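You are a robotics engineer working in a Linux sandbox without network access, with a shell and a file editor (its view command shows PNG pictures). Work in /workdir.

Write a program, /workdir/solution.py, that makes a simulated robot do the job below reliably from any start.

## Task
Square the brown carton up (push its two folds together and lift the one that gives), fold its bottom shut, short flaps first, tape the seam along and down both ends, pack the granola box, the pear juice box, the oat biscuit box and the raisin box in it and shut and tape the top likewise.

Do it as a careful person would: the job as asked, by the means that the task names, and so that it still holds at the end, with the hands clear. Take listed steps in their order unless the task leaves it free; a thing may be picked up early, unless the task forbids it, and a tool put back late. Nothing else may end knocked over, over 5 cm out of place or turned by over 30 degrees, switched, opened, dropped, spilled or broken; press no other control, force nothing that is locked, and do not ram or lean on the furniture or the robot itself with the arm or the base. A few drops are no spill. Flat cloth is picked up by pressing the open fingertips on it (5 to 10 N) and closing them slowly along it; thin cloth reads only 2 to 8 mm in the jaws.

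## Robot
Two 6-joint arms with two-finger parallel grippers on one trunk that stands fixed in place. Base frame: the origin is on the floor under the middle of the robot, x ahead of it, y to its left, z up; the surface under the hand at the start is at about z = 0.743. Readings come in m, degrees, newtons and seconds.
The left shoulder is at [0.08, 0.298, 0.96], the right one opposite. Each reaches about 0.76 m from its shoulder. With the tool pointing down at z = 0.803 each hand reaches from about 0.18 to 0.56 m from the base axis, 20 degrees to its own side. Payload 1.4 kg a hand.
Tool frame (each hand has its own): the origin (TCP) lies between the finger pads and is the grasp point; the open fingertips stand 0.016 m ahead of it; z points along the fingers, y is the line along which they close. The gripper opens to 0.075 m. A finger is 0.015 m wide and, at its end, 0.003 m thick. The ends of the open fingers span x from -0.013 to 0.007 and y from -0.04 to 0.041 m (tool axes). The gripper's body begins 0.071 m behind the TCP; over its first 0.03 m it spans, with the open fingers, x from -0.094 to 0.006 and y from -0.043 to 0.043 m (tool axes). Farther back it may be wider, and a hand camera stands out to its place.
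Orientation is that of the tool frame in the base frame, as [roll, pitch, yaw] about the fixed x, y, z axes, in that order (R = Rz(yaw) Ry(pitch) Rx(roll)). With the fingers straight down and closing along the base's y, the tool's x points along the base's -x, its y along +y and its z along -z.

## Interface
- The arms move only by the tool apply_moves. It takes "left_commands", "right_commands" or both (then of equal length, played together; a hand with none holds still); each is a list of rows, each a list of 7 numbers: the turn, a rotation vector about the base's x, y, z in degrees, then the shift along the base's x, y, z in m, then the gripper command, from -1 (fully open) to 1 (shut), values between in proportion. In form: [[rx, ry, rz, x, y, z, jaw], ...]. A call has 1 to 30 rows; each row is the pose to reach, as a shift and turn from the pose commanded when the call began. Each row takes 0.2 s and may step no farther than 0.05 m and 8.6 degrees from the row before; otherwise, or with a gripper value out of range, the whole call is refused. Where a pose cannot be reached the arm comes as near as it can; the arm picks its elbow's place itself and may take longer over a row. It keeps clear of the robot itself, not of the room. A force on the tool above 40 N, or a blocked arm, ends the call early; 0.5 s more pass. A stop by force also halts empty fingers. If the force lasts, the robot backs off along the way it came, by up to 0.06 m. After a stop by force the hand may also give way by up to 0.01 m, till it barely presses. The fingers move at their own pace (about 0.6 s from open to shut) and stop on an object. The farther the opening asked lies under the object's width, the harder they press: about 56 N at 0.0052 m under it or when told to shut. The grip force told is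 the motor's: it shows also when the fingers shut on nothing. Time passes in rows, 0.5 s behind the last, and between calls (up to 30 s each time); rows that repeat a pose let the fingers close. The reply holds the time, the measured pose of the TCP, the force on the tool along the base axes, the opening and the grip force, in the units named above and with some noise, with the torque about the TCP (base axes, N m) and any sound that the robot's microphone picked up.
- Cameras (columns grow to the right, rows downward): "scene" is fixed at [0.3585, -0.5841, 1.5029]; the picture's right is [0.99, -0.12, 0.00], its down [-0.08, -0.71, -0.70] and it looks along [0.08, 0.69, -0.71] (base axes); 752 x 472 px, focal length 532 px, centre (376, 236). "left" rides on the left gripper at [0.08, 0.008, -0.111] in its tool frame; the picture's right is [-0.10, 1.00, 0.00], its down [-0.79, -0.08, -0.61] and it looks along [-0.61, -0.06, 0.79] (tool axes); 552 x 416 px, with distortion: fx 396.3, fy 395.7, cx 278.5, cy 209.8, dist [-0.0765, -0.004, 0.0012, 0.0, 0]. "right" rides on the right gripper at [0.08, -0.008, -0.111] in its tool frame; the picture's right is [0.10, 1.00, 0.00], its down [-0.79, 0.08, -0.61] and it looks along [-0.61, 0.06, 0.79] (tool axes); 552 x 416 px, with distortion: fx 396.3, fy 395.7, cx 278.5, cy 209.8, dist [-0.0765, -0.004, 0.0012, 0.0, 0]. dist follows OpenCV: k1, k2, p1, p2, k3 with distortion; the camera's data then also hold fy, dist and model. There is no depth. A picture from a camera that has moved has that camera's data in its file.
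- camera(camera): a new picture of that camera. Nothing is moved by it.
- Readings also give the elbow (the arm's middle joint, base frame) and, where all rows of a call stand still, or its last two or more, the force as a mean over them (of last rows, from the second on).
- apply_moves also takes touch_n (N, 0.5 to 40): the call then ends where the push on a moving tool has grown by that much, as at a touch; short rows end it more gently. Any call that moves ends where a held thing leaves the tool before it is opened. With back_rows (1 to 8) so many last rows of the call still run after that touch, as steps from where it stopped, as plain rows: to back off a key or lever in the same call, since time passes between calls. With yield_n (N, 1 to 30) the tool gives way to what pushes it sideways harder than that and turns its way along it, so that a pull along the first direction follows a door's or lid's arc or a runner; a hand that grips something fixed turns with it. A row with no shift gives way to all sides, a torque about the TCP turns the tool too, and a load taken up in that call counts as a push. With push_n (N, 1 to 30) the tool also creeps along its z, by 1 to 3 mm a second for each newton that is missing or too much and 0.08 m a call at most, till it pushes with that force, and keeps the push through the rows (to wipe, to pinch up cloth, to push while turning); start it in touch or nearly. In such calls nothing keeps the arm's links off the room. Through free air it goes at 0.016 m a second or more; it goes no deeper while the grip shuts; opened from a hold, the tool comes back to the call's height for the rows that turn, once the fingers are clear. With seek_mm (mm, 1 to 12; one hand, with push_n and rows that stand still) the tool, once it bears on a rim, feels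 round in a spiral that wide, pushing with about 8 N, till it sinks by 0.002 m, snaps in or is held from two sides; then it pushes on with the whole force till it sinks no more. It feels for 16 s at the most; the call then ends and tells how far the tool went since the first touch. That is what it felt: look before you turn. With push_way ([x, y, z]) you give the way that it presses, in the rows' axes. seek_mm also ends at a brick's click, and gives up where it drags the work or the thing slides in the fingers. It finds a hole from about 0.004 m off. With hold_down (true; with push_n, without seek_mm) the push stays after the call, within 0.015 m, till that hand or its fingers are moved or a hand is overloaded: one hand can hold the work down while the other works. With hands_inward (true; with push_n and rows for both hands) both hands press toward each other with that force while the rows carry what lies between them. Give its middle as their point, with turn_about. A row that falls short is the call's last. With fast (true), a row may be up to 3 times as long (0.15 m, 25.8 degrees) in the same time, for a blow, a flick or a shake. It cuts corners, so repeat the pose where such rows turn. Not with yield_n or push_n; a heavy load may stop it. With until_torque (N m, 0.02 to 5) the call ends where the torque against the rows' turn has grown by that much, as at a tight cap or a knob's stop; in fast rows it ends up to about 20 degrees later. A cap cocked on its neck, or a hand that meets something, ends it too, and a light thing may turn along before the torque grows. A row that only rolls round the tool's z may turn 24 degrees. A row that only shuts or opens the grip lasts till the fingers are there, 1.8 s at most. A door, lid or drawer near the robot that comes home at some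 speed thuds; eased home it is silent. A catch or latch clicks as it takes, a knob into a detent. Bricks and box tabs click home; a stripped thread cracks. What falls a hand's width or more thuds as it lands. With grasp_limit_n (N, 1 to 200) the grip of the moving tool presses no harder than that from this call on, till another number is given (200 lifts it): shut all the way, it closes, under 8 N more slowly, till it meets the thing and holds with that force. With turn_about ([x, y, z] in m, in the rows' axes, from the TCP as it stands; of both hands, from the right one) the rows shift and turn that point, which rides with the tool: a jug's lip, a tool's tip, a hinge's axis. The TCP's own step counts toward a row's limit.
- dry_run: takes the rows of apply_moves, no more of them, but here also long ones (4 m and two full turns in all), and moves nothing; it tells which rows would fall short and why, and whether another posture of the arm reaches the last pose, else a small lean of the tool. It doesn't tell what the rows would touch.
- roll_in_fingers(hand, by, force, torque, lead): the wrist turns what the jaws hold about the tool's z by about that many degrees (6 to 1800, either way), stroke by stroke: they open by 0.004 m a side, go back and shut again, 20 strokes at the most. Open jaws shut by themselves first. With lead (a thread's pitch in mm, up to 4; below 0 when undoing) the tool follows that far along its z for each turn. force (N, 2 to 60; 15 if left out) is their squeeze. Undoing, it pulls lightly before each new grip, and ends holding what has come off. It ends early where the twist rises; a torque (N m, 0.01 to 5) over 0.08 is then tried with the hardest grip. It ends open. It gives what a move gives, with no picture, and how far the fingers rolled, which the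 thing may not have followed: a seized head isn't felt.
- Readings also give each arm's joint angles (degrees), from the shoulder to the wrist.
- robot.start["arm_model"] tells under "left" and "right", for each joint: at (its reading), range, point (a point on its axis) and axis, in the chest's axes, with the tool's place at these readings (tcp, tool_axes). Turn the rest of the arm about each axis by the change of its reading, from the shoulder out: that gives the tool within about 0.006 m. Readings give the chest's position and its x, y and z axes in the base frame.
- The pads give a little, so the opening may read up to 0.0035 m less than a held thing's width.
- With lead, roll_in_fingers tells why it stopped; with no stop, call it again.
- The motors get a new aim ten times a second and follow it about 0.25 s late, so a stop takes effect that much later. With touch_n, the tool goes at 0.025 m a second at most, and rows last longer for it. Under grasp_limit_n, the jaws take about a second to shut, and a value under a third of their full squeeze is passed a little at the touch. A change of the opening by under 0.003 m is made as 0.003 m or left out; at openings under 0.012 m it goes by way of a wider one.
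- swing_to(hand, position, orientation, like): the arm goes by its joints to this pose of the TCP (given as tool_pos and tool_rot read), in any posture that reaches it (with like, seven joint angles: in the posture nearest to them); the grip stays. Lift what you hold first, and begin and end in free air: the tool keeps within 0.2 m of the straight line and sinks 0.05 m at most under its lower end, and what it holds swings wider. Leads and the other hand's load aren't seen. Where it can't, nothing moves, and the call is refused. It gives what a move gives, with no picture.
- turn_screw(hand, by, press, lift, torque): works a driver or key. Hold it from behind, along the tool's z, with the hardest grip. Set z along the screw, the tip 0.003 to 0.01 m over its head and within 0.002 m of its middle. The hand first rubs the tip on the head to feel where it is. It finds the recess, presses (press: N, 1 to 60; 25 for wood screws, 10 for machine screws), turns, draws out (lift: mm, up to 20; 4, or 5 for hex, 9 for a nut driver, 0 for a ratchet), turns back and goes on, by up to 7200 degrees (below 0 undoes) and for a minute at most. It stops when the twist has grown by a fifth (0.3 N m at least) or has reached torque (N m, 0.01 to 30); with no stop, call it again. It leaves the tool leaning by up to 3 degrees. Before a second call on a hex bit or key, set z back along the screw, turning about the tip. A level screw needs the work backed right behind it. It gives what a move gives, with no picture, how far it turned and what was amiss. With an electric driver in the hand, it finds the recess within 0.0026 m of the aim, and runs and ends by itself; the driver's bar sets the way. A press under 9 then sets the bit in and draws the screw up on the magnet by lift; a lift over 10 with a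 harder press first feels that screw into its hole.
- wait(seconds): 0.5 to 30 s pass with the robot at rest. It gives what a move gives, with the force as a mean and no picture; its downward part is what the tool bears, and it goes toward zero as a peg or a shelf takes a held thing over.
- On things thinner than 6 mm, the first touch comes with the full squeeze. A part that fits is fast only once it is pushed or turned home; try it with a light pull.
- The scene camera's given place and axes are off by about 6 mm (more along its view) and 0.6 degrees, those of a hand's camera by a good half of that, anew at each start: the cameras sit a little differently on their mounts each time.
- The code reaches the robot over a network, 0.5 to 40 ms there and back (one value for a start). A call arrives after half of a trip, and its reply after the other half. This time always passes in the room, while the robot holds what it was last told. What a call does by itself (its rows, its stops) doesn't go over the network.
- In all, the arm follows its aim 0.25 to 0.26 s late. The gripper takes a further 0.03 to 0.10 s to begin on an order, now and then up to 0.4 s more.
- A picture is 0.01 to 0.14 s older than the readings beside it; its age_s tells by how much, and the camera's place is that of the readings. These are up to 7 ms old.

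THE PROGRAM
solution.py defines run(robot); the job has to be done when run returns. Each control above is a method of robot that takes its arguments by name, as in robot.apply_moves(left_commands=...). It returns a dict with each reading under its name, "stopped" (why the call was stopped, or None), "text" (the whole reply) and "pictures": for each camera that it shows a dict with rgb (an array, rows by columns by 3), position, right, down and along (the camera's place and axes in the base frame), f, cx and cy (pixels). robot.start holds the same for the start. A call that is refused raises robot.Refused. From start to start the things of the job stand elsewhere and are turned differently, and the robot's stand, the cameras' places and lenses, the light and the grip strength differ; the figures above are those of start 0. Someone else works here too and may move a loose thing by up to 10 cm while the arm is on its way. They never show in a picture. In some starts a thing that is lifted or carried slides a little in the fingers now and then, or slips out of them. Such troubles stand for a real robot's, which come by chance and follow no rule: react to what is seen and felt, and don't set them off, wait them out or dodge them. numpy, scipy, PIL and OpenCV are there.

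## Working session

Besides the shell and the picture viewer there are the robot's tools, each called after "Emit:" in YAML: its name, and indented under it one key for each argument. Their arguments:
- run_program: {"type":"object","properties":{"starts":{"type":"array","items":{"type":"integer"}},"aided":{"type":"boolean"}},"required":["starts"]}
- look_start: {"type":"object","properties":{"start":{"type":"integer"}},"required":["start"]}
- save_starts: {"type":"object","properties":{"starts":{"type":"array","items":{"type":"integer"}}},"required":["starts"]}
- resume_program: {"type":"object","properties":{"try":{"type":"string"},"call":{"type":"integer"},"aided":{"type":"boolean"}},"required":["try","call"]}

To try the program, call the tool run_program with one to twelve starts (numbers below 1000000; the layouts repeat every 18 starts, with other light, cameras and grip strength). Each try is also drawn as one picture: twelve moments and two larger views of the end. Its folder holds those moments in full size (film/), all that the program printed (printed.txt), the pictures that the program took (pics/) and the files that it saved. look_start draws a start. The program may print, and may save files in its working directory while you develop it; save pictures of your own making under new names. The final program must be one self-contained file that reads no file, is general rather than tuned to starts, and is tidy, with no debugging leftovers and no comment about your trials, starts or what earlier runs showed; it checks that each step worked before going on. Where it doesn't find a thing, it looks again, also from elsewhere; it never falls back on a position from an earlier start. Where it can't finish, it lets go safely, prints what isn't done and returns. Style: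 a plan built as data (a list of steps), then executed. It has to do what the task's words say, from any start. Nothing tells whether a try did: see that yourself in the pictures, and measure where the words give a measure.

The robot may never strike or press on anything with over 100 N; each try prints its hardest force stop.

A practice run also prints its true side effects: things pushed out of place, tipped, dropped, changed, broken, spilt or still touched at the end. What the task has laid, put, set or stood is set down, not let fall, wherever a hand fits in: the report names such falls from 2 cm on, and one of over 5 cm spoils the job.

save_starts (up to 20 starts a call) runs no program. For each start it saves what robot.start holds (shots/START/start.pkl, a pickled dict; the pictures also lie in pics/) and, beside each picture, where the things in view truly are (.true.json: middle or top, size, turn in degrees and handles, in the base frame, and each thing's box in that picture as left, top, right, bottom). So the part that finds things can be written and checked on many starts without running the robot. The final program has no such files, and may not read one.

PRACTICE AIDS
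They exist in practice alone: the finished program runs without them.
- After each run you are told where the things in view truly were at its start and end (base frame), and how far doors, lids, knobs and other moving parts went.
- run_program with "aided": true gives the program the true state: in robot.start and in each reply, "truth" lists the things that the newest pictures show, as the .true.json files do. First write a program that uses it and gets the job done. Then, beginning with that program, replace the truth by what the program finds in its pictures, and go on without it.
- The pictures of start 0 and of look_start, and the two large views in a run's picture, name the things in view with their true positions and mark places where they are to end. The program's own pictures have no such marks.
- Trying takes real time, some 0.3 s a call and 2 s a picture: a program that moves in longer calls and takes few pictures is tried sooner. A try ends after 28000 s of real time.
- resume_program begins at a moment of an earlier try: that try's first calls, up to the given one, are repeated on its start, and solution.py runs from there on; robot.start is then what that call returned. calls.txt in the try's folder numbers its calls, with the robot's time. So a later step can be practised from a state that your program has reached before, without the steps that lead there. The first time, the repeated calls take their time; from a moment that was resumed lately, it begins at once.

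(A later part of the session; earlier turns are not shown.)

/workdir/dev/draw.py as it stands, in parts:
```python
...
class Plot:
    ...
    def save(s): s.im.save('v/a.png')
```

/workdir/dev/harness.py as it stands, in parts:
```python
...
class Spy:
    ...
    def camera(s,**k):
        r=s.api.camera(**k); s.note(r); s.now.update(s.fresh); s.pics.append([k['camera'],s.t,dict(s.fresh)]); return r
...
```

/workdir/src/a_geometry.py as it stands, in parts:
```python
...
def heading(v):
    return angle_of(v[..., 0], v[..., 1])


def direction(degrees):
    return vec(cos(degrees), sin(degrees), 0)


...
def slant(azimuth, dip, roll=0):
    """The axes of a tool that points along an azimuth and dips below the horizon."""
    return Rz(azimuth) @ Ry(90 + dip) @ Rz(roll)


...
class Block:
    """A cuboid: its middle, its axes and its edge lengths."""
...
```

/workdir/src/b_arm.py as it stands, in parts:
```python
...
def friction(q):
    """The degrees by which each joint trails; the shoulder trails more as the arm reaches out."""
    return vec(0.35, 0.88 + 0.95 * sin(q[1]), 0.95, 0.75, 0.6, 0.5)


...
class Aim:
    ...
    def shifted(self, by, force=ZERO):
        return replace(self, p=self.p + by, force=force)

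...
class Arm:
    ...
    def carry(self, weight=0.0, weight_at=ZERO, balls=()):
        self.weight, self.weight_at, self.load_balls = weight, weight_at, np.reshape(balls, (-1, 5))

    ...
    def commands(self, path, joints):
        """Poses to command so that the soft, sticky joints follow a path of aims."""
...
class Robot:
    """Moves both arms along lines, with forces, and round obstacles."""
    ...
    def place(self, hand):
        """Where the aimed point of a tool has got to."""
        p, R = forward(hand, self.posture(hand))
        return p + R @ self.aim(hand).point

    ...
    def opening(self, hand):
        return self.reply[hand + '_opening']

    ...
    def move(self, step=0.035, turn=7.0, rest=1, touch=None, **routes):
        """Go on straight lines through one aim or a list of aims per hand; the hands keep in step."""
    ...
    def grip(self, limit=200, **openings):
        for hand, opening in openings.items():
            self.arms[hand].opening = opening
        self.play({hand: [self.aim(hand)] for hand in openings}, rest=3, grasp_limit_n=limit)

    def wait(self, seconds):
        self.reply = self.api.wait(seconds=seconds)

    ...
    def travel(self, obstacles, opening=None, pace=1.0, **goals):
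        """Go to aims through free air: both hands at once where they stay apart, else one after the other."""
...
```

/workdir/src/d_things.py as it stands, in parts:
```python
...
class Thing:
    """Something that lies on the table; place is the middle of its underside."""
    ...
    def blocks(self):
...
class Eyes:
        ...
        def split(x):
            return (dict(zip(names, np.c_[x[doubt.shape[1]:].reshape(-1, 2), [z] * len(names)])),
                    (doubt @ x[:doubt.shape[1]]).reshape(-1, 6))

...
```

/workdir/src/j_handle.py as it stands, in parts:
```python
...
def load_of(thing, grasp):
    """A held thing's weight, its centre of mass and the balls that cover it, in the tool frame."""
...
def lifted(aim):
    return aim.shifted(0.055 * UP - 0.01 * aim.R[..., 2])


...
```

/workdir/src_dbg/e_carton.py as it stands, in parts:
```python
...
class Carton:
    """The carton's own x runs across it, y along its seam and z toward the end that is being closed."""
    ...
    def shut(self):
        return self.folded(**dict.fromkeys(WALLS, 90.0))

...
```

View /workdir/v/a.png

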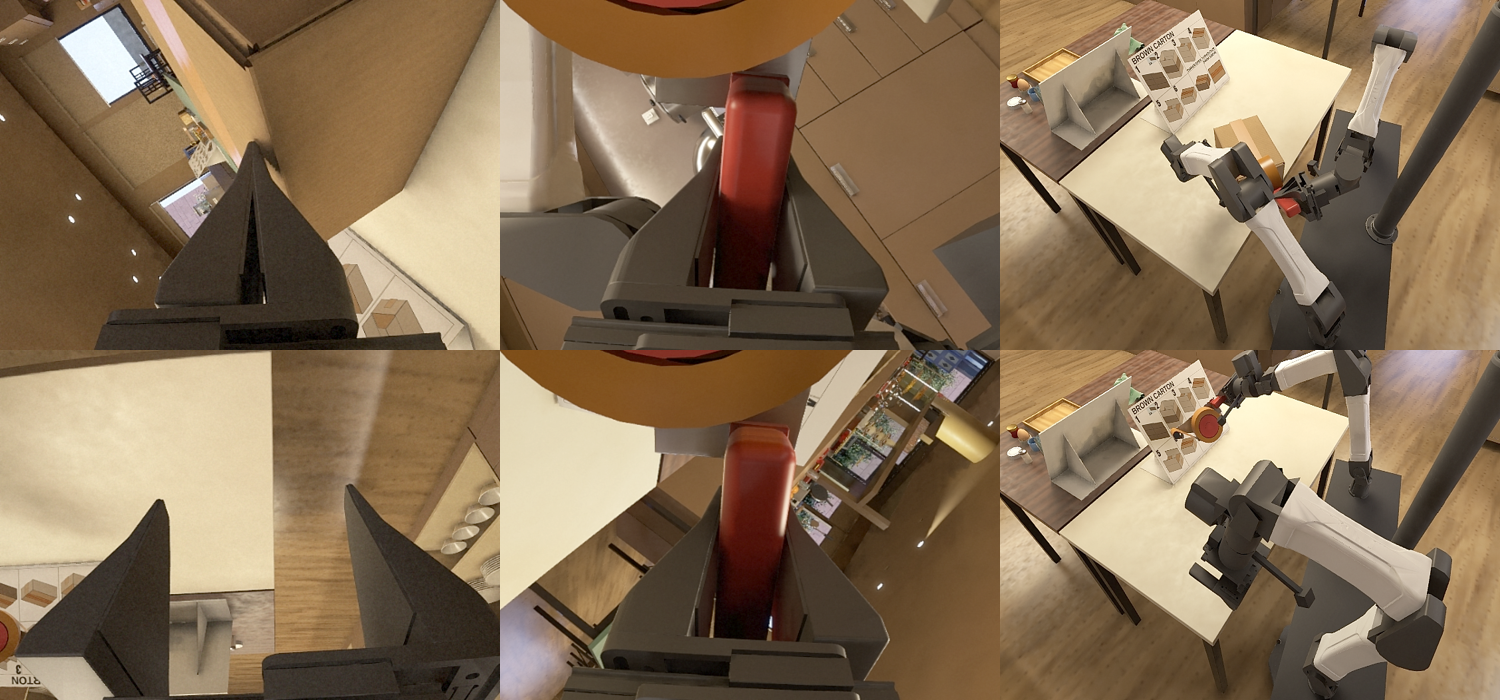

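```bash
cd /workdir && ls runs/142_start239 runs/144_start239; grep -n "^74[2-5] " runs/142_start239/calls.txt; head -3 runs/142_start239/calls.txt; sed -n 76,130p src/j_handle.py
```

```text
runs/142_start239:
calls.txt
film
film.png
pics
printed.txt
solution.py

runs/144_start239:
calls.txt
film
film.png
out.txt
pics
printed.txt
solution.py
742:742 1343.5 s apply_moves
743:743 1347.0 s apply_moves
744:744 1353.9 s apply_moves
745:745 1357.8 s apply_moves
1 2.8 s apply_moves
2 2.8 s camera
3 2.8 s camera
    seen = bench.things[thing.name]
    if norm(seen.place - thing.place) > 0.024 or abs(seen.yaw - thing.yaw) > 10 or seen.stance != thing.stance:
        raise Failed(f'the {thing.name} has been moved')
    return seen


def sits_in_jaws(bench, hand, name):
    return abs(bench.robot.opening(hand) - jaws_for(bench.things[name])[0]) < 0.005


def let_go(bench, name, opening=None):
    hand, _ = bench.held.pop(name)
    bench.robot.arms[hand].carry()
    bench.robot.grip(**{hand: opening or jaws_for(bench.things[name])[1]})


def pick_up(bench, hand, name, grasp):
    """Look at a thing closely, take it with a grasp and lift it off the table."""
    robot, thing = bench.robot, bench.things[name]
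    _, opening, squeeze = jaws_for(thing)
    look_at(bench, hand, name, grasp.on(thing.place, thing.yaw))
    thing = still_there(bench, thing)
    aim = grasp.on(thing.place, thing.yaw)
    robot.travel(bench.obstacles(name), **{hand: lifted(aim)})
    robot.settle(hand)
    bench.spot(name, [bench.view(hand), bench.view('scene')])
    still_there(bench, thing)
    robot.move(step=0.005, touch=20, **{hand: aim})
    robot.grip(squeeze, **{hand: 0.0})
    if not sits_in_jaws(bench, hand, name):
        robot.grip(**{hand: opening})
        raise Failed(f'the {name} does not sit in the jaws')
    robot.arms[hand].carry(*load_of(thing, grasp))
    bench.held[name] = hand, grasp
    robot.move(step=0.02, **{hand: lifted(aim)})


def lower(robot, hand, down):
    """Lower a held thing toward an aim until something bears it."""
    above = robot.aim(hand)
    for share in np.linspace(0, 1, above.rows_to(down, 0.013, 90) + 1)[1:]:
        robot.move(step=0.007, **{hand: above.toward(down, share)})
        if (robot.place(hand) - robot.aim(hand).p)[2] > 0.012:
            return


def put_down(bench, hand, grasp, goal):
    """Set the held thing down as `goal` and let it go."""
    robot, aim = bench.robot, grasp.on(goal.place, goal.yaw)
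    robot.travel(bench.obstacles(goal.name), pace=0.7, **{hand: lifted(aim)})
    robot.settle(hand)
    robot.move(step=0.008, rest=2, **{hand: aim.shifted(-0.002 * UP)})
    bench.things[goal.name] = goal
    let_go(bench, goal.name)
    robot.move(**{hand: lifted(aim)})
```

Emit:
resume_program:
  try: "142_start239"
  call: 743
  aided: true

```text
start 239: the program ran to its end; ended at 1347 s after 3 calls; force stops 0; side effects: bp gun is still touched; picture: runs/145_start239/film.png
truly, at the start (base frame, m): brown carton middle [0.464, -0.256, 0.745], turned -101.0 degrees; granola box middle [0.457, -0.068, 0.761], turned -99.0 degrees; brown carton inside top [0.42, -0.248, 0.832], turned -101.0 degrees; pear juice box middle [0.517, 0.076, 0.761], turned 100.0 degrees; oat biscuit box middle [0.692, -0.052, 0.758], turned -109.0 degrees; raisin box middle [0.614, 0.085, 0.755], turned 103.0 degrees; brown carton front bottom flap middle [0.372, -0.239, 0.745], turned to 0.0 degrees (shut 90.0, open 0.0); brown carton left bottom flap middle [0.382, -0.205, 0.752], turned to 0.0 degrees (shut 90.0, open 0.0); brown carton left wall middle [0.47, -0.222, 0.752], turned to 2.0 degrees (shut 90.0, open 0.0); brown carton back bottom flap middle [0.34, -0.406, 0.755], turned to 0.0 degrees (shut 90.0, open 0.0); brown carton back wall middle [0.433, -0.423, 0.755], turned to 178.0 degrees (shut 90.0, open 0.0); brown carton left top flap middle [0.559, -0.238, 0.752], turned to 0.0 degrees (shut 90.0, open 0.0); brown carton front top flap middle [0.556, -0.274, 0.745], turned to 0.0 degrees (shut 90.0, open 0.0); brown carton back top flap middle [0.525, -0.44, 0.755], turned to 0.0 degrees (shut 90.0, open 0.0)
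truly, at the end (base frame, m): red tape gun middle [0.266, 0.054, 0.954], turned -53.0 degrees
truly, parts that move: brown carton front bottom flap turns from 90 (shut) to 0 (open) degrees: 0 at the start, 0 to 0 on the way, 0 at the end; brown carton left bottom flap turns from 90 (shut) to 0 (open) degrees: 0 at the start, 0 to 0 on the way, 0 at the end; brown carton left wall turns from 90 (shut) to 0 (open) degrees: 2 at the start, 2 to 89.6 on the way, 89.6 at the end; brown carton back bottom flap turns from 90 (shut) to 0 (open) degrees: 0 at the start, 0 to 0 on the way, 0 at the end; brown carton back wall turns from 90 (shut) to 0 (open) degrees: 178 at the start, 178 to 178 on the way, 178 at the end; brown carton left top flap turns from 90 (shut) to 0 (open) degrees: 0 at the start, 0 to 89.9 on the way, 89.9 at the end; brown carton front top flap turns from 90 (shut) to 0 (open) degrees: 0 at the start, 0 to 90 on the way, 90 at the end; brown carton back top flap turns from 90 (shut) to 0 (open) degrees: 0 at the start, 0 to 90.2 on the way, 90.2 at the end
```

```bash
cd /workdir && cat > solution.py <<'EOF'
import numpy as np
def run(robot):
    o=open('out.txt','w')
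    def look(r):
        o.write(';'.join(l for l in r['text'].split('\n') if not l.startswith('chest') and 'torque' not in l and 'elbow' not in l and 'grip' not in l and 'joint' not in l)+'\n')
        T={}
        for c in ('scene','left','right'): T.update({x['name']:x for x in robot.camera(camera=c).get('truth') or []})
        o.write('   '+' | '.join('%s %s'%(n[6:],x['centre']) for n,x in T.items() if 'wall' in n or n=='brown carton')+'\n')
    look(robot.start); look(robot.wait(seconds=1))
EOF
grep -v "^chest\|torque\|elbow" runs/145_start239/out.txt | tr '\n' ';' | cut -c1-900
```

```text
time_s: 1347.0;left_tool_pos: [0.2645, 0.2754, 1.0804];left_tool_rot: [-179.9, 17.0, 173.7];left_wrist_force: [1.4, -1.9, 1.9];left_opening: 0.075;left_grip_force: 0.0;left_joint angles: [6.8, -15.4, 0.0, 93.7, 84.7, 90.0, 0.5];right_tool_pos: [0.2214, 0.1126, 0.9959];right_tool_rot: [-110.1, 44.0, -65.2];right_wrist_force: [0.0, -3.7, -4.8];right_opening: 0.0218;right_grip_force: 54.3;right_joint angles: [86.2, 7.5, 0.0, 127.0, -23.9, 135.3, -29.3];left joints allow a turn about the tool's z of: [130.0, -130.0];heard: snap, thud, thud, thud, thud;
```

Emit:
resume_program:
  try: "142_start239"
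  call: 742
  aided: true

```text
start 239: the program ran to its end; ended at 1345 s after 7 calls; force stops 0; side effects: bp carton front top is still touched; bp gun is still touched; picture: runs/146_start239/film.png
truly, at the start (base frame, m): brown carton middle [0.464, -0.256, 0.745], turned -101.0 degrees; granola box middle [0.457, -0.068, 0.761], turned -99.0 degrees; brown carton inside top [0.42, -0.248, 0.832], turned -101.0 degrees; pear juice box middle [0.517, 0.076, 0.761], turned 100.0 degrees; oat biscuit box middle [0.692, -0.052, 0.758], turned -109.0 degrees; raisin box middle [0.614, 0.085, 0.755], turned 103.0 degrees; brown carton front bottom flap middle [0.372, -0.239, 0.745], turned to 0.0 degrees (shut 90.0, open 0.0); brown carton left bottom flap middle [0.382, -0.205, 0.752], turned to 0.0 degrees (shut 90.0, open 0.0); brown carton left wall middle [0.47, -0.222, 0.752], turned to 2.0 degrees (shut 90.0, open 0.0); brown carton back bottom flap middle [0.34, -0.406, 0.755], turned to 0.0 degrees (shut 90.0, open 0.0); brown carton back wall middle [0.433, -0.423, 0.755], turned to 178.0 degrees (shut 90.0, open 0.0); brown carton left top flap middle [0.559, -0.238, 0.752], turned to 0.0 degrees (shut 90.0, open 0.0); brown carton front top flap middle [0.556, -0.274, 0.745], turned to 0.0 degrees (shut 90.0, open 0.0); brown carton back top flap middle [0.525, -0.44, 0.755], turned to 0.0 degrees (shut 90.0, open 0.0)
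truly, at the end (base frame, m): brown carton middle [0.486, -0.09, 0.806], turned -47.0 degrees; raisin box middle [0.413, -0.084, 0.771], turned -47.0 degrees; brown carton front top flap middle [0.453, -0.122, 0.855], turned to 90.0 degrees (shut 90.0, open 0.0); red tape gun middle [0.272, 0.046, 0.953], turned -54.0 degrees; brown carton left top flap middle [0.368, -0.095, 0.849], turned to 89.9 degrees (shut 90.0, open 0.0); brown carton left wall middle [0.34, -0.061, 0.803], turned to 89.6 degrees (shut 90.0, open 0.0); brown carton back top flap middle [0.391, -0.183, 0.85], turned to 90.2 degrees (shut 90.0, open 0.0)
truly, parts that move: brown carton front bottom flap turns from 90 (shut) to 0 (open) degrees: 0 at the start, 0 to 0 on the way, 0 at the end; brown carton left bottom flap turns from 90 (shut) to 0 (open) degrees: 0 at the start, 0 to 0 on the way, 0 at the end; brown carton left wall turns from 90 (shut) to 0 (open) degrees: 2 at the start, 2 to 89.6 on the way, 89.6 at the end; brown carton back bottom flap turns from 90 (shut) to 0 (open) degrees: 0 at the start, 0 to 0 on the way, 0 at the end; brown carton back wall turns from 90 (shut) to 0 (open) degrees: 178 at the start, 178 to 178 on the way, 178 at the end; brown carton left top flap turns from 90 (shut) to 0 (open) degrees: 0 at the start, 0 to 89.9 on the way, 89.9 at the end; brown carton front top flap turns from 90 (shut) to 0 (open) degrees: 0 at the start, 0 to 90 on the way, 90 at the end; brown carton back top flap turns from 90 (shut) to 0 (open) degrees: 0 at the start, 0 to 90.2 on the way, 90.2 at the end
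```

```bash
cd /workdir && cat runs/146_start239/out.txt | cut -c1-500; python3 - <<'EOF'
from PIL import Image
import glob
M=Image.new('RGB',(1500,560))
f=sorted(glob.glob('runs/146_start239/pics/*_left.png'))[-1]
M.paste(Image.open(f).convert('RGB').point(lambda x:255*(x/255)**.6).resize((743,560),Image.LANCZOS),(0,0))
f=sorted(glob.glob('runs/146_start239/pics/*_scene.png'))[-1]
M.paste(Image.open(f).convert('RGB').crop((230,120,480,306)).point(lambda x:255*(x/255)**.7).resize((750,560),Image.LANCZOS),(750,0))
M.save('v/a.png')
EOF
```

```text
time_s: 1343.5;left_tool_pos: [0.4407, -0.0507, 0.8755];left_tool_rot: [-118.5, 15.4, 155.4];left_wrist_force: [-1.0, -1.1, -5.8];left_opening: 0.0;right_tool_pos: [0.2255, 0.1071, 0.9917];right_tool_rot: [-110.4, 42.1, -66.0];right_wrist_force: [0.6, -5.3, -5.1];right_opening: 0.0218
   carton [0.486, -0.09, 0.805] | carton left wall [0.339, -0.062, 0.805]
time_s: 1345.0;left_tool_pos: [0.4404, -0.0505, 0.8756];left_tool_rot: [-118.5, 15.3, 155.4];left_wrist_force: [-1.2, -1.2, -5.3];left_mean force: [-0.68, -0.6, -5.6];left_opening: 0.0;right_tool_pos: [0.2255, 0.1071, 0.9917];right_tool_rot: [-110.4, 42.1, -66.0];right_wrist_force: [0.4, -5.3, -4.4];right_mean force: [0.37, -4.9, -4.39];right_opening: 0.0218
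   carton [0.486, -0.09, 0.806] | carton left wall [0.34, -0.061, 0.803]
```

View /workdir/v/a.png

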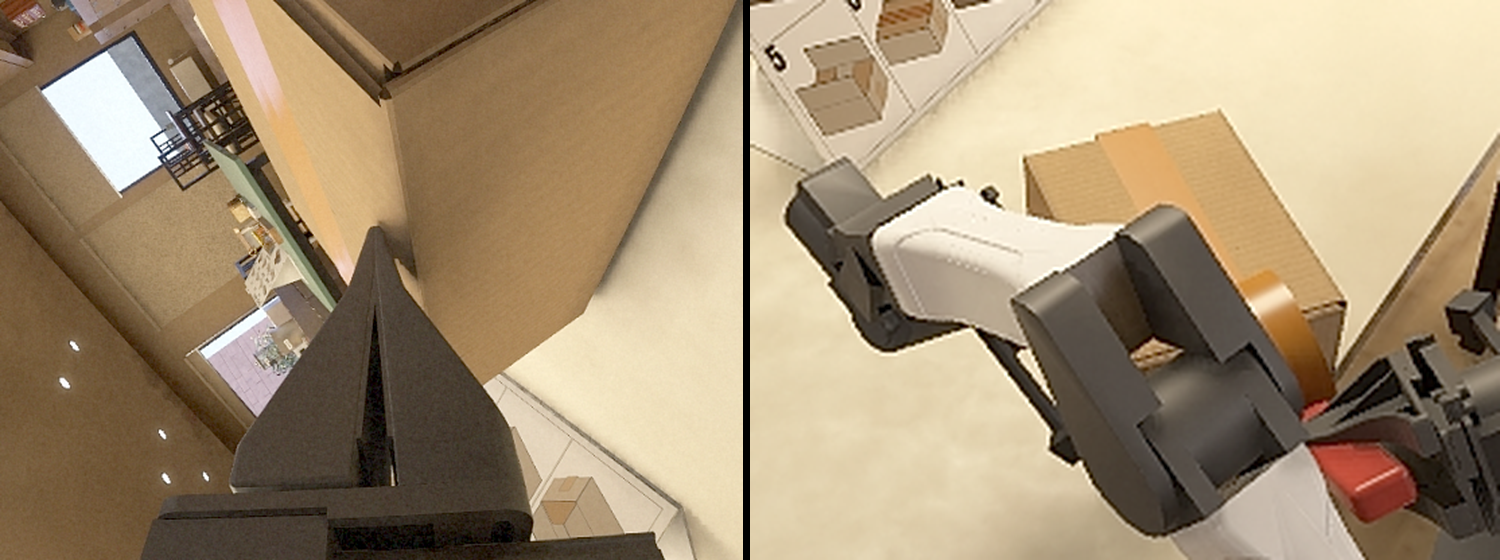

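```bash
cd /workdir && cat > dev/r2.py <<'EOF'

def run(api):
    np.set_printoptions(precision=3,suppress=True)
    o=open('out.txt','w'); r=Robot(api)
    def look(what):
        T={}
        for c in ('scene','left'): T.update({x['name']:x for x in api.camera(camera=c).get('truth') or []})
        print(what,'miss',((r.place('left')-r.aim('left').p)*1000).round(),'F',r.reply['left_wrist_force'],'op',r.opening('left'),'R',r.reply['right_tool_pos'],r.heard,' | '.join('%s %s'%(n[6:],x['centre']) for n,x in T.items() if 'left wall' in n or n=='brown carton'),file=o,flush=True); r.heard=''
    L=r.arms['left']; L.opening=r.arms['right'].opening=0.0
    r.arms['right'].carry(*load_of(Thing(GUN,ZERO,0),TAPING)); A=r.arms['right']; A.command=A.commands([A.aim],[A.q])[0]
    edge=Aim(L.aim.p+L.aim.R@TIP,L.aim.R); L.drag=friction(L.q)*(0,1,1,1,0,0)
    L.command=L.commands([edge.shifted(ZERO,-15*UP)],[L.q])[0]
    look('start')
    if TEST==1:
        r.move(step=0.01,right=r.aim('right').shifted(0.02*direction(134)+0.03*UP)); look('gun away')
        r.move(left=edge.shifted(0.04*UP)); look('up')
        r.grip(left=0.02); look('open 20')
    if TEST==2:
        r.move(left=edge); look('eased')
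        r.move(step=0.01,left=edge.shifted(-0.02*edge.R[:,2])); look('back 2')
        r.move(step=0.01,left=edge.shifted(-0.05*edge.R[:,2])); look('back 5')
        r.move(step=0.01,left=edge.shifted(-0.05*edge.R[:,2]+0.03*UP)); look('up')
EOF
(cat src/[a-y]_*.py dev/r2.py; echo TEST=1) > solution.py
```

```text
(no output)
```

Emit:
resume_program:
  try: "142_start239"
  call: 741
  aided: true

```text
start 239: the program ran to its end; ended at 1347 s after 11 calls; force stops 0; side effects: bp carton front top is still touched; bp gun is still touched; picture: runs/147_start239/film.png
truly, at the start (base frame, m): brown carton middle [0.464, -0.256, 0.745], turned -101.0 degrees; granola box middle [0.457, -0.068, 0.761], turned -99.0 degrees; brown carton inside top [0.42, -0.248, 0.832], turned -101.0 degrees; pear juice box middle [0.517, 0.076, 0.761], turned 100.0 degrees; oat biscuit box middle [0.692, -0.052, 0.758], turned -109.0 degrees; raisin box middle [0.614, 0.085, 0.755], turned 103.0 degrees; brown carton front bottom flap middle [0.372, -0.239, 0.745], turned to 0.0 degrees (shut 90.0, open 0.0); brown carton left bottom flap middle [0.382, -0.205, 0.752], turned to 0.0 degrees (shut 90.0, open 0.0); brown carton left wall middle [0.47, -0.222, 0.752], turned to 2.0 degrees (shut 90.0, open 0.0); brown carton back bottom flap middle [0.34, -0.406, 0.755], turned to 0.0 degrees (shut 90.0, open 0.0); brown carton back wall middle [0.433, -0.423, 0.755], turned to 178.0 degrees (shut 90.0, open 0.0); brown carton left top flap middle [0.559, -0.238, 0.752], turned to 0.0 degrees (shut 90.0, open 0.0); brown carton front top flap middle [0.556, -0.274, 0.745], turned to 0.0 degrees (shut 90.0, open 0.0); brown carton back top flap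 middle [0.525, -0.44, 0.755], turned to 0.0 degrees (shut 90.0, open 0.0)
truly, at the end (base frame, m): brown carton middle [0.495, -0.094, 0.798], turned -47.0 degrees; raisin box middle [0.421, -0.088, 0.764], turned -47.0 degrees; brown carton front top flap middle [0.463, -0.124, 0.848], turned to 90.0 degrees (shut 90.0, open 0.0); brown carton left top flap middle [0.378, -0.096, 0.844], turned to 89.9 degrees (shut 90.0, open 0.0); red tape gun middle [0.255, 0.067, 0.982], turned -53.0 degrees; brown carton left wall middle [0.349, -0.064, 0.797], turned to 89.6 degrees (shut 90.0, open 0.0); brown carton back top flap middle [0.4, -0.184, 0.847], turned to 90.2 degrees (shut 90.0, open 0.0)
truly, parts that move: brown carton front bottom flap turns from 90 (shut) to 0 (open) degrees: 0 at the start, 0 to 90 on the way, 90 at the end; brown carton left bottom flap turns from 90 (shut) to 0 (open) degrees: 0 at the start, 0 to 0 on the way, 0 at the end; brown carton left wall turns from 90 (shut) to 0 (open) degrees: 2 at the start, 2 to 89.6 on the way, 89.6 at the end; brown carton back bottom flap turns from 90 (shut) to 0 (open) degrees: 0 at the start, 0 to 0 on the way, 0 at the end; brown carton back wall turns from 90 (shut) to 0 (open) degrees: 178 at the start, 178 to 178 on the way, 178 at the end; brown carton left top flap turns from 90 (shut) to 0 (open) degrees: 0 at the start, 0 to 89.9 on the way, 89.9 at the end; brown carton front top flap turns from 90 (shut) to 0 (open) degrees: 0 at the start, 0 to 90 on the way, 90 at the end; brown carton back top flap turns from 90 (shut) to 0 (open) degrees: 0 at the start, 0 to 90.2 on the way, 90.2 at the end
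```

```bash
cd /workdir && cat runs/147_start239/out.txt
```

```text
start miss [0. 0. 0.] F [-0.5, 0.9, 18.7] op 0.0 R [0.2255, 0.107, 0.9919]  carton [0.487, -0.097, 0.796] | carton left wall [0.341, -0.069, 0.796]
gun away miss [0. 0. 0.] F [-0.7, 0.8, 20.0] op 0.0 R [0.2086, 0.1272, 1.0236]  carton [0.487, -0.097, 0.796] | carton left wall [0.341, -0.069, 0.796]
up miss [  5.  -1. -20.] F [-1.1, 0.1, -6.6] op 0.0 R [0.2085, 0.1265, 1.0226]  carton [0.491, -0.096, 0.805] | carton left wall [0.344, -0.066, 0.807]
open 20 miss [  5.  -0. -20.] F [2.0, -0.3, -4.2] op 0.0202 R [0.2085, 0.1265, 1.0227]  carton [0.495, -0.094, 0.798] | carton left wall [0.349, -0.064, 0.797]
```

```bash
cd /workdir; (cat src/[a-y]_*.py dev/r2.py; echo TEST=2) > solution.py
```

```text
(no output)
```

Emit:
resume_program:
  try: "142_start239"
  call: 741
  aided: true

```text
start 239: the program ran to its end; ended at 1347 s after 14 calls; force stops 0; side effects: bp carton front top is still touched; bp gun is still touched; bp biscuits does not stay where it was left; picture: runs/148_start239/film.png
truly, at the start (base frame, m): brown carton middle [0.464, -0.256, 0.745], turned -101.0 degrees; granola box middle [0.457, -0.068, 0.761], turned -99.0 degrees; brown carton inside top [0.42, -0.248, 0.832], turned -101.0 degrees; pear juice box middle [0.517, 0.076, 0.761], turned 100.0 degrees; oat biscuit box middle [0.692, -0.052, 0.758], turned -109.0 degrees; raisin box middle [0.614, 0.085, 0.755], turned 103.0 degrees; brown carton front bottom flap middle [0.372, -0.239, 0.745], turned to 0.0 degrees (shut 90.0, open 0.0); brown carton left bottom flap middle [0.382, -0.205, 0.752], turned to 0.0 degrees (shut 90.0, open 0.0); brown carton left wall middle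 [0.47, -0.222, 0.752], turned to 2.0 degrees (shut 90.0, open 0.0); brown carton back bottom flap middle [0.34, -0.406, 0.755], turned to 0.0 degrees (shut 90.0, open 0.0); brown carton back wall middle [0.433, -0.423, 0.755], turned to 178.0 degrees (shut 90.0, open 0.0); brown carton left top flap middle [0.559, -0.238, 0.752], turned to 0.0 degrees (shut 90.0, open 0.0); brown carton front top flap middle [0.556, -0.274, 0.745], turned to 0.0 degrees (shut 90.0, open 0.0); brown carton back top flap middle [0.525, -0.44, 0.755], turned to 0.0 degrees (shut 90.0, open 0.0)
truly, at the end (base frame, m): brown carton middle [0.501, -0.052, 0.82], turned -47.0 degrees; brown carton front top flap middle [0.468, -0.086, 0.866], turned to 90.0 degrees (shut 90.0, open 0.0); red tape gun middle [0.272, 0.046, 0.953], turned -54.0 degrees; brown carton left top flap middle [0.383, -0.058, 0.864], turned to 89.9 degrees (shut 90.0, open 0.0); brown carton left wall middle [0.355, -0.021, 0.82], turned to 89.6 degrees (shut 90.0, open 0.0); brown carton front bottom flap middle [0.47, -0.075, 0.765], turned to 90.0 degrees (shut 90.0, open 0.0); brown carton back top flap middle [0.404, -0.146, 0.858], turned to 90.2 degrees (shut 90.0, open 0.0)
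truly, parts that move: brown carton front bottom flap turns from 90 (shut) to 0 (open) degrees: 0 at the start, 0 to 90 on the way, 90 at the end; brown carton left bottom flap turns from 90 (shut) to 0 (open) degrees: 0 at the start, 0 to 0 on the way, 0 at the end; brown carton left wall turns from 90 (shut) to 0 (open) degrees: 2 at the start, 2 to 89.6 on the way, 89.6 at the end; brown carton back bottom flap turns from 90 (shut) to 0 (open) degrees: 0 at the start, 0 to 0 on the way, 0 at the end; brown carton back wall turns from 90 (shut) to 0 (open) degrees: 178 at the start, 178 to 178 on the way, 178 at the end; brown carton left top flap turns from 90 (shut) to 0 (open) degrees: 0 at the start, 0 to 89.9 on the way, 89.9 at the end; brown carton front top flap turns from 90 (shut) to 0 (open) degrees: 0 at the start, 0 to 90 on the way, 90 at the end; brown carton back top flap turns from 90 (shut) to 0 (open) degrees: 0 at the start, 0 to 90.2 on the way, 90.2 at the end
```

```bash
cd /workdir && cat runs/148_start239/out.txt
```

```text
start miss [0. 0. 0.] F [-0.5, 0.9, 18.7] op 0.0 R [0.2255, 0.107, 0.9919]  carton [0.487, -0.097, 0.796] | carton left wall [0.341, -0.069, 0.796]
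eased miss [-0. -1.  6.] F [2.5, 0.4, 4.6] op 0.0 R [0.2255, 0.1071, 0.9917]  carton [0.487, -0.097, 0.796] | carton left wall [0.341, -0.069, 0.796]
back 2 miss [ 3. -3. -1.] F [-8.1, 0.7, -1.6] op 0.0 R [0.2255, 0.1071, 0.9917]  carton [0.493, -0.085, 0.796] | carton left wall [0.346, -0.055, 0.796]
back 5 miss [  1.  -2. -14.] F [-8.8, -0.2, -1.5] op 0.0 R [0.2255, 0.1071, 0.9917]  carton [0.499, -0.058, 0.796] | carton left wall [0.353, -0.028, 0.796]
up miss [  2.  -2. -16.] F [0.7, -1.9, -6.3] op 0.0 R [0.2255, 0.1071, 0.9917]  carton [0.501, -0.052, 0.82] | carton left wall [0.355, -0.021, 0.82]
```

```bash
cd /workdir; cat >> dev/r2.py <<'EOF'
    c=Carton(vec(0.427,-0.155,0.743),44,0.0,0.0,True).shut(); obs=[Block(vec(0.5,0,0.743-0.25),np.eye(3),vec(3,3,0.5))]+c.blocks()
    if TEST>=3:
        z=edge.R[:,2]; print('az',heading(z)-44,'dip',np.degrees(np.arcsin(-z[2])),'tip',(edge.p-c.centre)@c.R,'y',edge.R[:,1],file=o)
        r.travel(obs,pace=0.7,right=lifted(TAPING.on(vec(0.39,-0.52,0.743),21)).shifted(0.03*UP)); look('gun away')
    if TEST==3:
        r.move(left=edge.shifted(ZERO,1.5*UP)); look('eased')
        for dip,roll in ((45,-70),(65,-70),(65,-30),(65,0)):
            r.move(turn=4,left=Aim(edge.p,slant(heading(z),dip,roll),2*UP)); look('dip %d roll %d'%(dip,roll))
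            a=r.aim('left'); r.move(step=0.01,left=a.shifted(0.035*UP)); look('   up')
            if (r.place('left')-r.aim('left').p)[2]>-0.008: break
            r.move(step=0.01,left=a)
EOF
(cat src/[a-y]_*.py dev/r2.py; echo TEST=3) > solution.py
```

```text
(no output)
```

Emit:
resume_program:
  try: "142_start239"
  call: 741
  aided: true

```text
start 239: the program ran to its end; ended at 1366 s after 16 calls; force stops 0; side effects: bp gun is still touched; picture: runs/149_start239/film.png
truly, at the start (base frame, m): brown carton middle [0.464, -0.256, 0.745], turned -101.0 degrees; granola box middle [0.457, -0.068, 0.761], turned -99.0 degrees; brown carton inside top [0.42, -0.248, 0.832], turned -101.0 degrees; pear juice box middle [0.517, 0.076, 0.761], turned 100.0 degrees; oat biscuit box middle [0.692, -0.052, 0.758], turned -109.0 degrees; raisin box middle [0.614, 0.085, 0.755], turned 103.0 degrees; brown carton front bottom flap middle [0.372, -0.239, 0.745], turned to 0.0 degrees (shut 90.0, open 0.0); brown carton left bottom flap middle [0.382, -0.205, 0.752], turned to 0.0 degrees (shut 90.0, open 0.0); brown carton left wall middle [0.47, -0.222, 0.752], turned to 2.0 degrees (shut 90.0, open 0.0); brown carton back bottom flap middle [0.34, -0.406, 0.755], turned to 0.0 degrees (shut 90.0, open 0.0); brown carton back wall middle [0.433, -0.423, 0.755], turned to 178.0 degrees (shut 90.0, open 0.0); brown carton left top flap middle [0.559, -0.238, 0.752], turned to 0.0 degrees (shut 90.0, open 0.0); brown carton front top flap middle [0.556, -0.274, 0.745], turned to 0.0 degrees (shut 90.0, open 0.0); brown carton back top flap middle [0.525, -0.44, 0.755], turned to 0.0 degrees (shut 90.0, open 0.0)
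truly, at the end (base frame, m): brown carton middle [0.488, -0.097, 0.796], turned -47.0 degrees; brown carton front top flap middle [0.456, -0.127, 0.846], turned to 90.0 degrees (shut 90.0, open 0.0); red tape gun middle [0.387, -0.495, 0.858], turned 25.0 degrees; brown carton left top flap middle [0.371, -0.1, 0.843], turned to 89.9 degrees (shut 90.0, open 0.0); brown carton left wall middle [0.341, -0.069, 0.796], turned to 89.6 degrees (shut 90.0, open 0.0); brown carton back top flap middle [0.393, -0.187, 0.846], turned to 90.1 degrees (shut 90.0, open 0.0)
truly, parts that move: brown carton front bottom flap turns from 90 (shut) to 0 (open) degrees: 0 at the start, 0 to 90 on the way, 90 at the end; brown carton left bottom flap turns from 90 (shut) to 0 (open) degrees: 0 at the start, 0 to 0 on the way, 0 at the end; brown carton left wall turns from 90 (shut) to 0 (open) degrees: 2 at the start, 2 to 89.6 on the way, 89.6 at the end; brown carton back bottom flap turns from 90 (shut) to 0 (open) degrees: 0 at the start, 0 to 0 on the way, 0 at the end; brown carton back wall turns from 90 (shut) to 0 (open) degrees: 178 at the start, 178 to 178 on the way, 178 at the end; brown carton left top flap turns from 90 (shut) to 0 (open) degrees: 0 at the start, 0 to 89.9 on the way, 89.9 at the end; brown carton front top flap turns from 90 (shut) to 0 (open) degrees: 0 at the start, 0 to 90 on the way, 90 at the end; brown carton back top flap turns from 90 (shut) to 0 (open) degrees: 0 at the start, 0 to 90.2 on the way, 90.1 at the end
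```

```bash
cd /workdir && cat runs/149_start239/out.txt
```

```text
start miss [0. 0. 0.] F [-0.5, 0.9, 18.7] op 0.0 R [0.2255, 0.107, 0.9919]  carton [0.487, -0.097, 0.796] | carton left wall [0.341, -0.069, 0.796]
az -150.55745552437185 dip 23.619394528415093 tip [0.068 0.052 0.055] y [ 0.406  0.277 -0.871]
gun away miss [-0. -0. -0.] F [0.6, 0.7, 19.8] op 0.0 R [0.3346, -0.558, 0.8602] heard: snap carton [0.487, -0.097, 0.796] | carton left wall [0.341, -0.069, 0.796]
eased miss [-0. -1.  6.] F [3.0, 0.5, 2.4] op 0.0 R [0.3357, -0.5587, 0.8613]  carton [0.487, -0.097, 0.796] | carton left wall [0.341, -0.069, 0.796]
dip 45 roll -70 miss [ 3. -7. 10.] F [-8.1, 4.0, -0.7] op 0.0 R [0.3358, -0.5587, 0.8613]  carton [0.488, -0.097, 0.796] | carton left wall [0.341, -0.069, 0.796]
   up miss [ 4. -4.  5.] F [-5.5, 3.4, -1.5] op 0.0 R [0.3358, -0.5587, 0.8613]  carton [0.488, -0.097, 0.796] | carton left wall [0.341, -0.069, 0.796]
```

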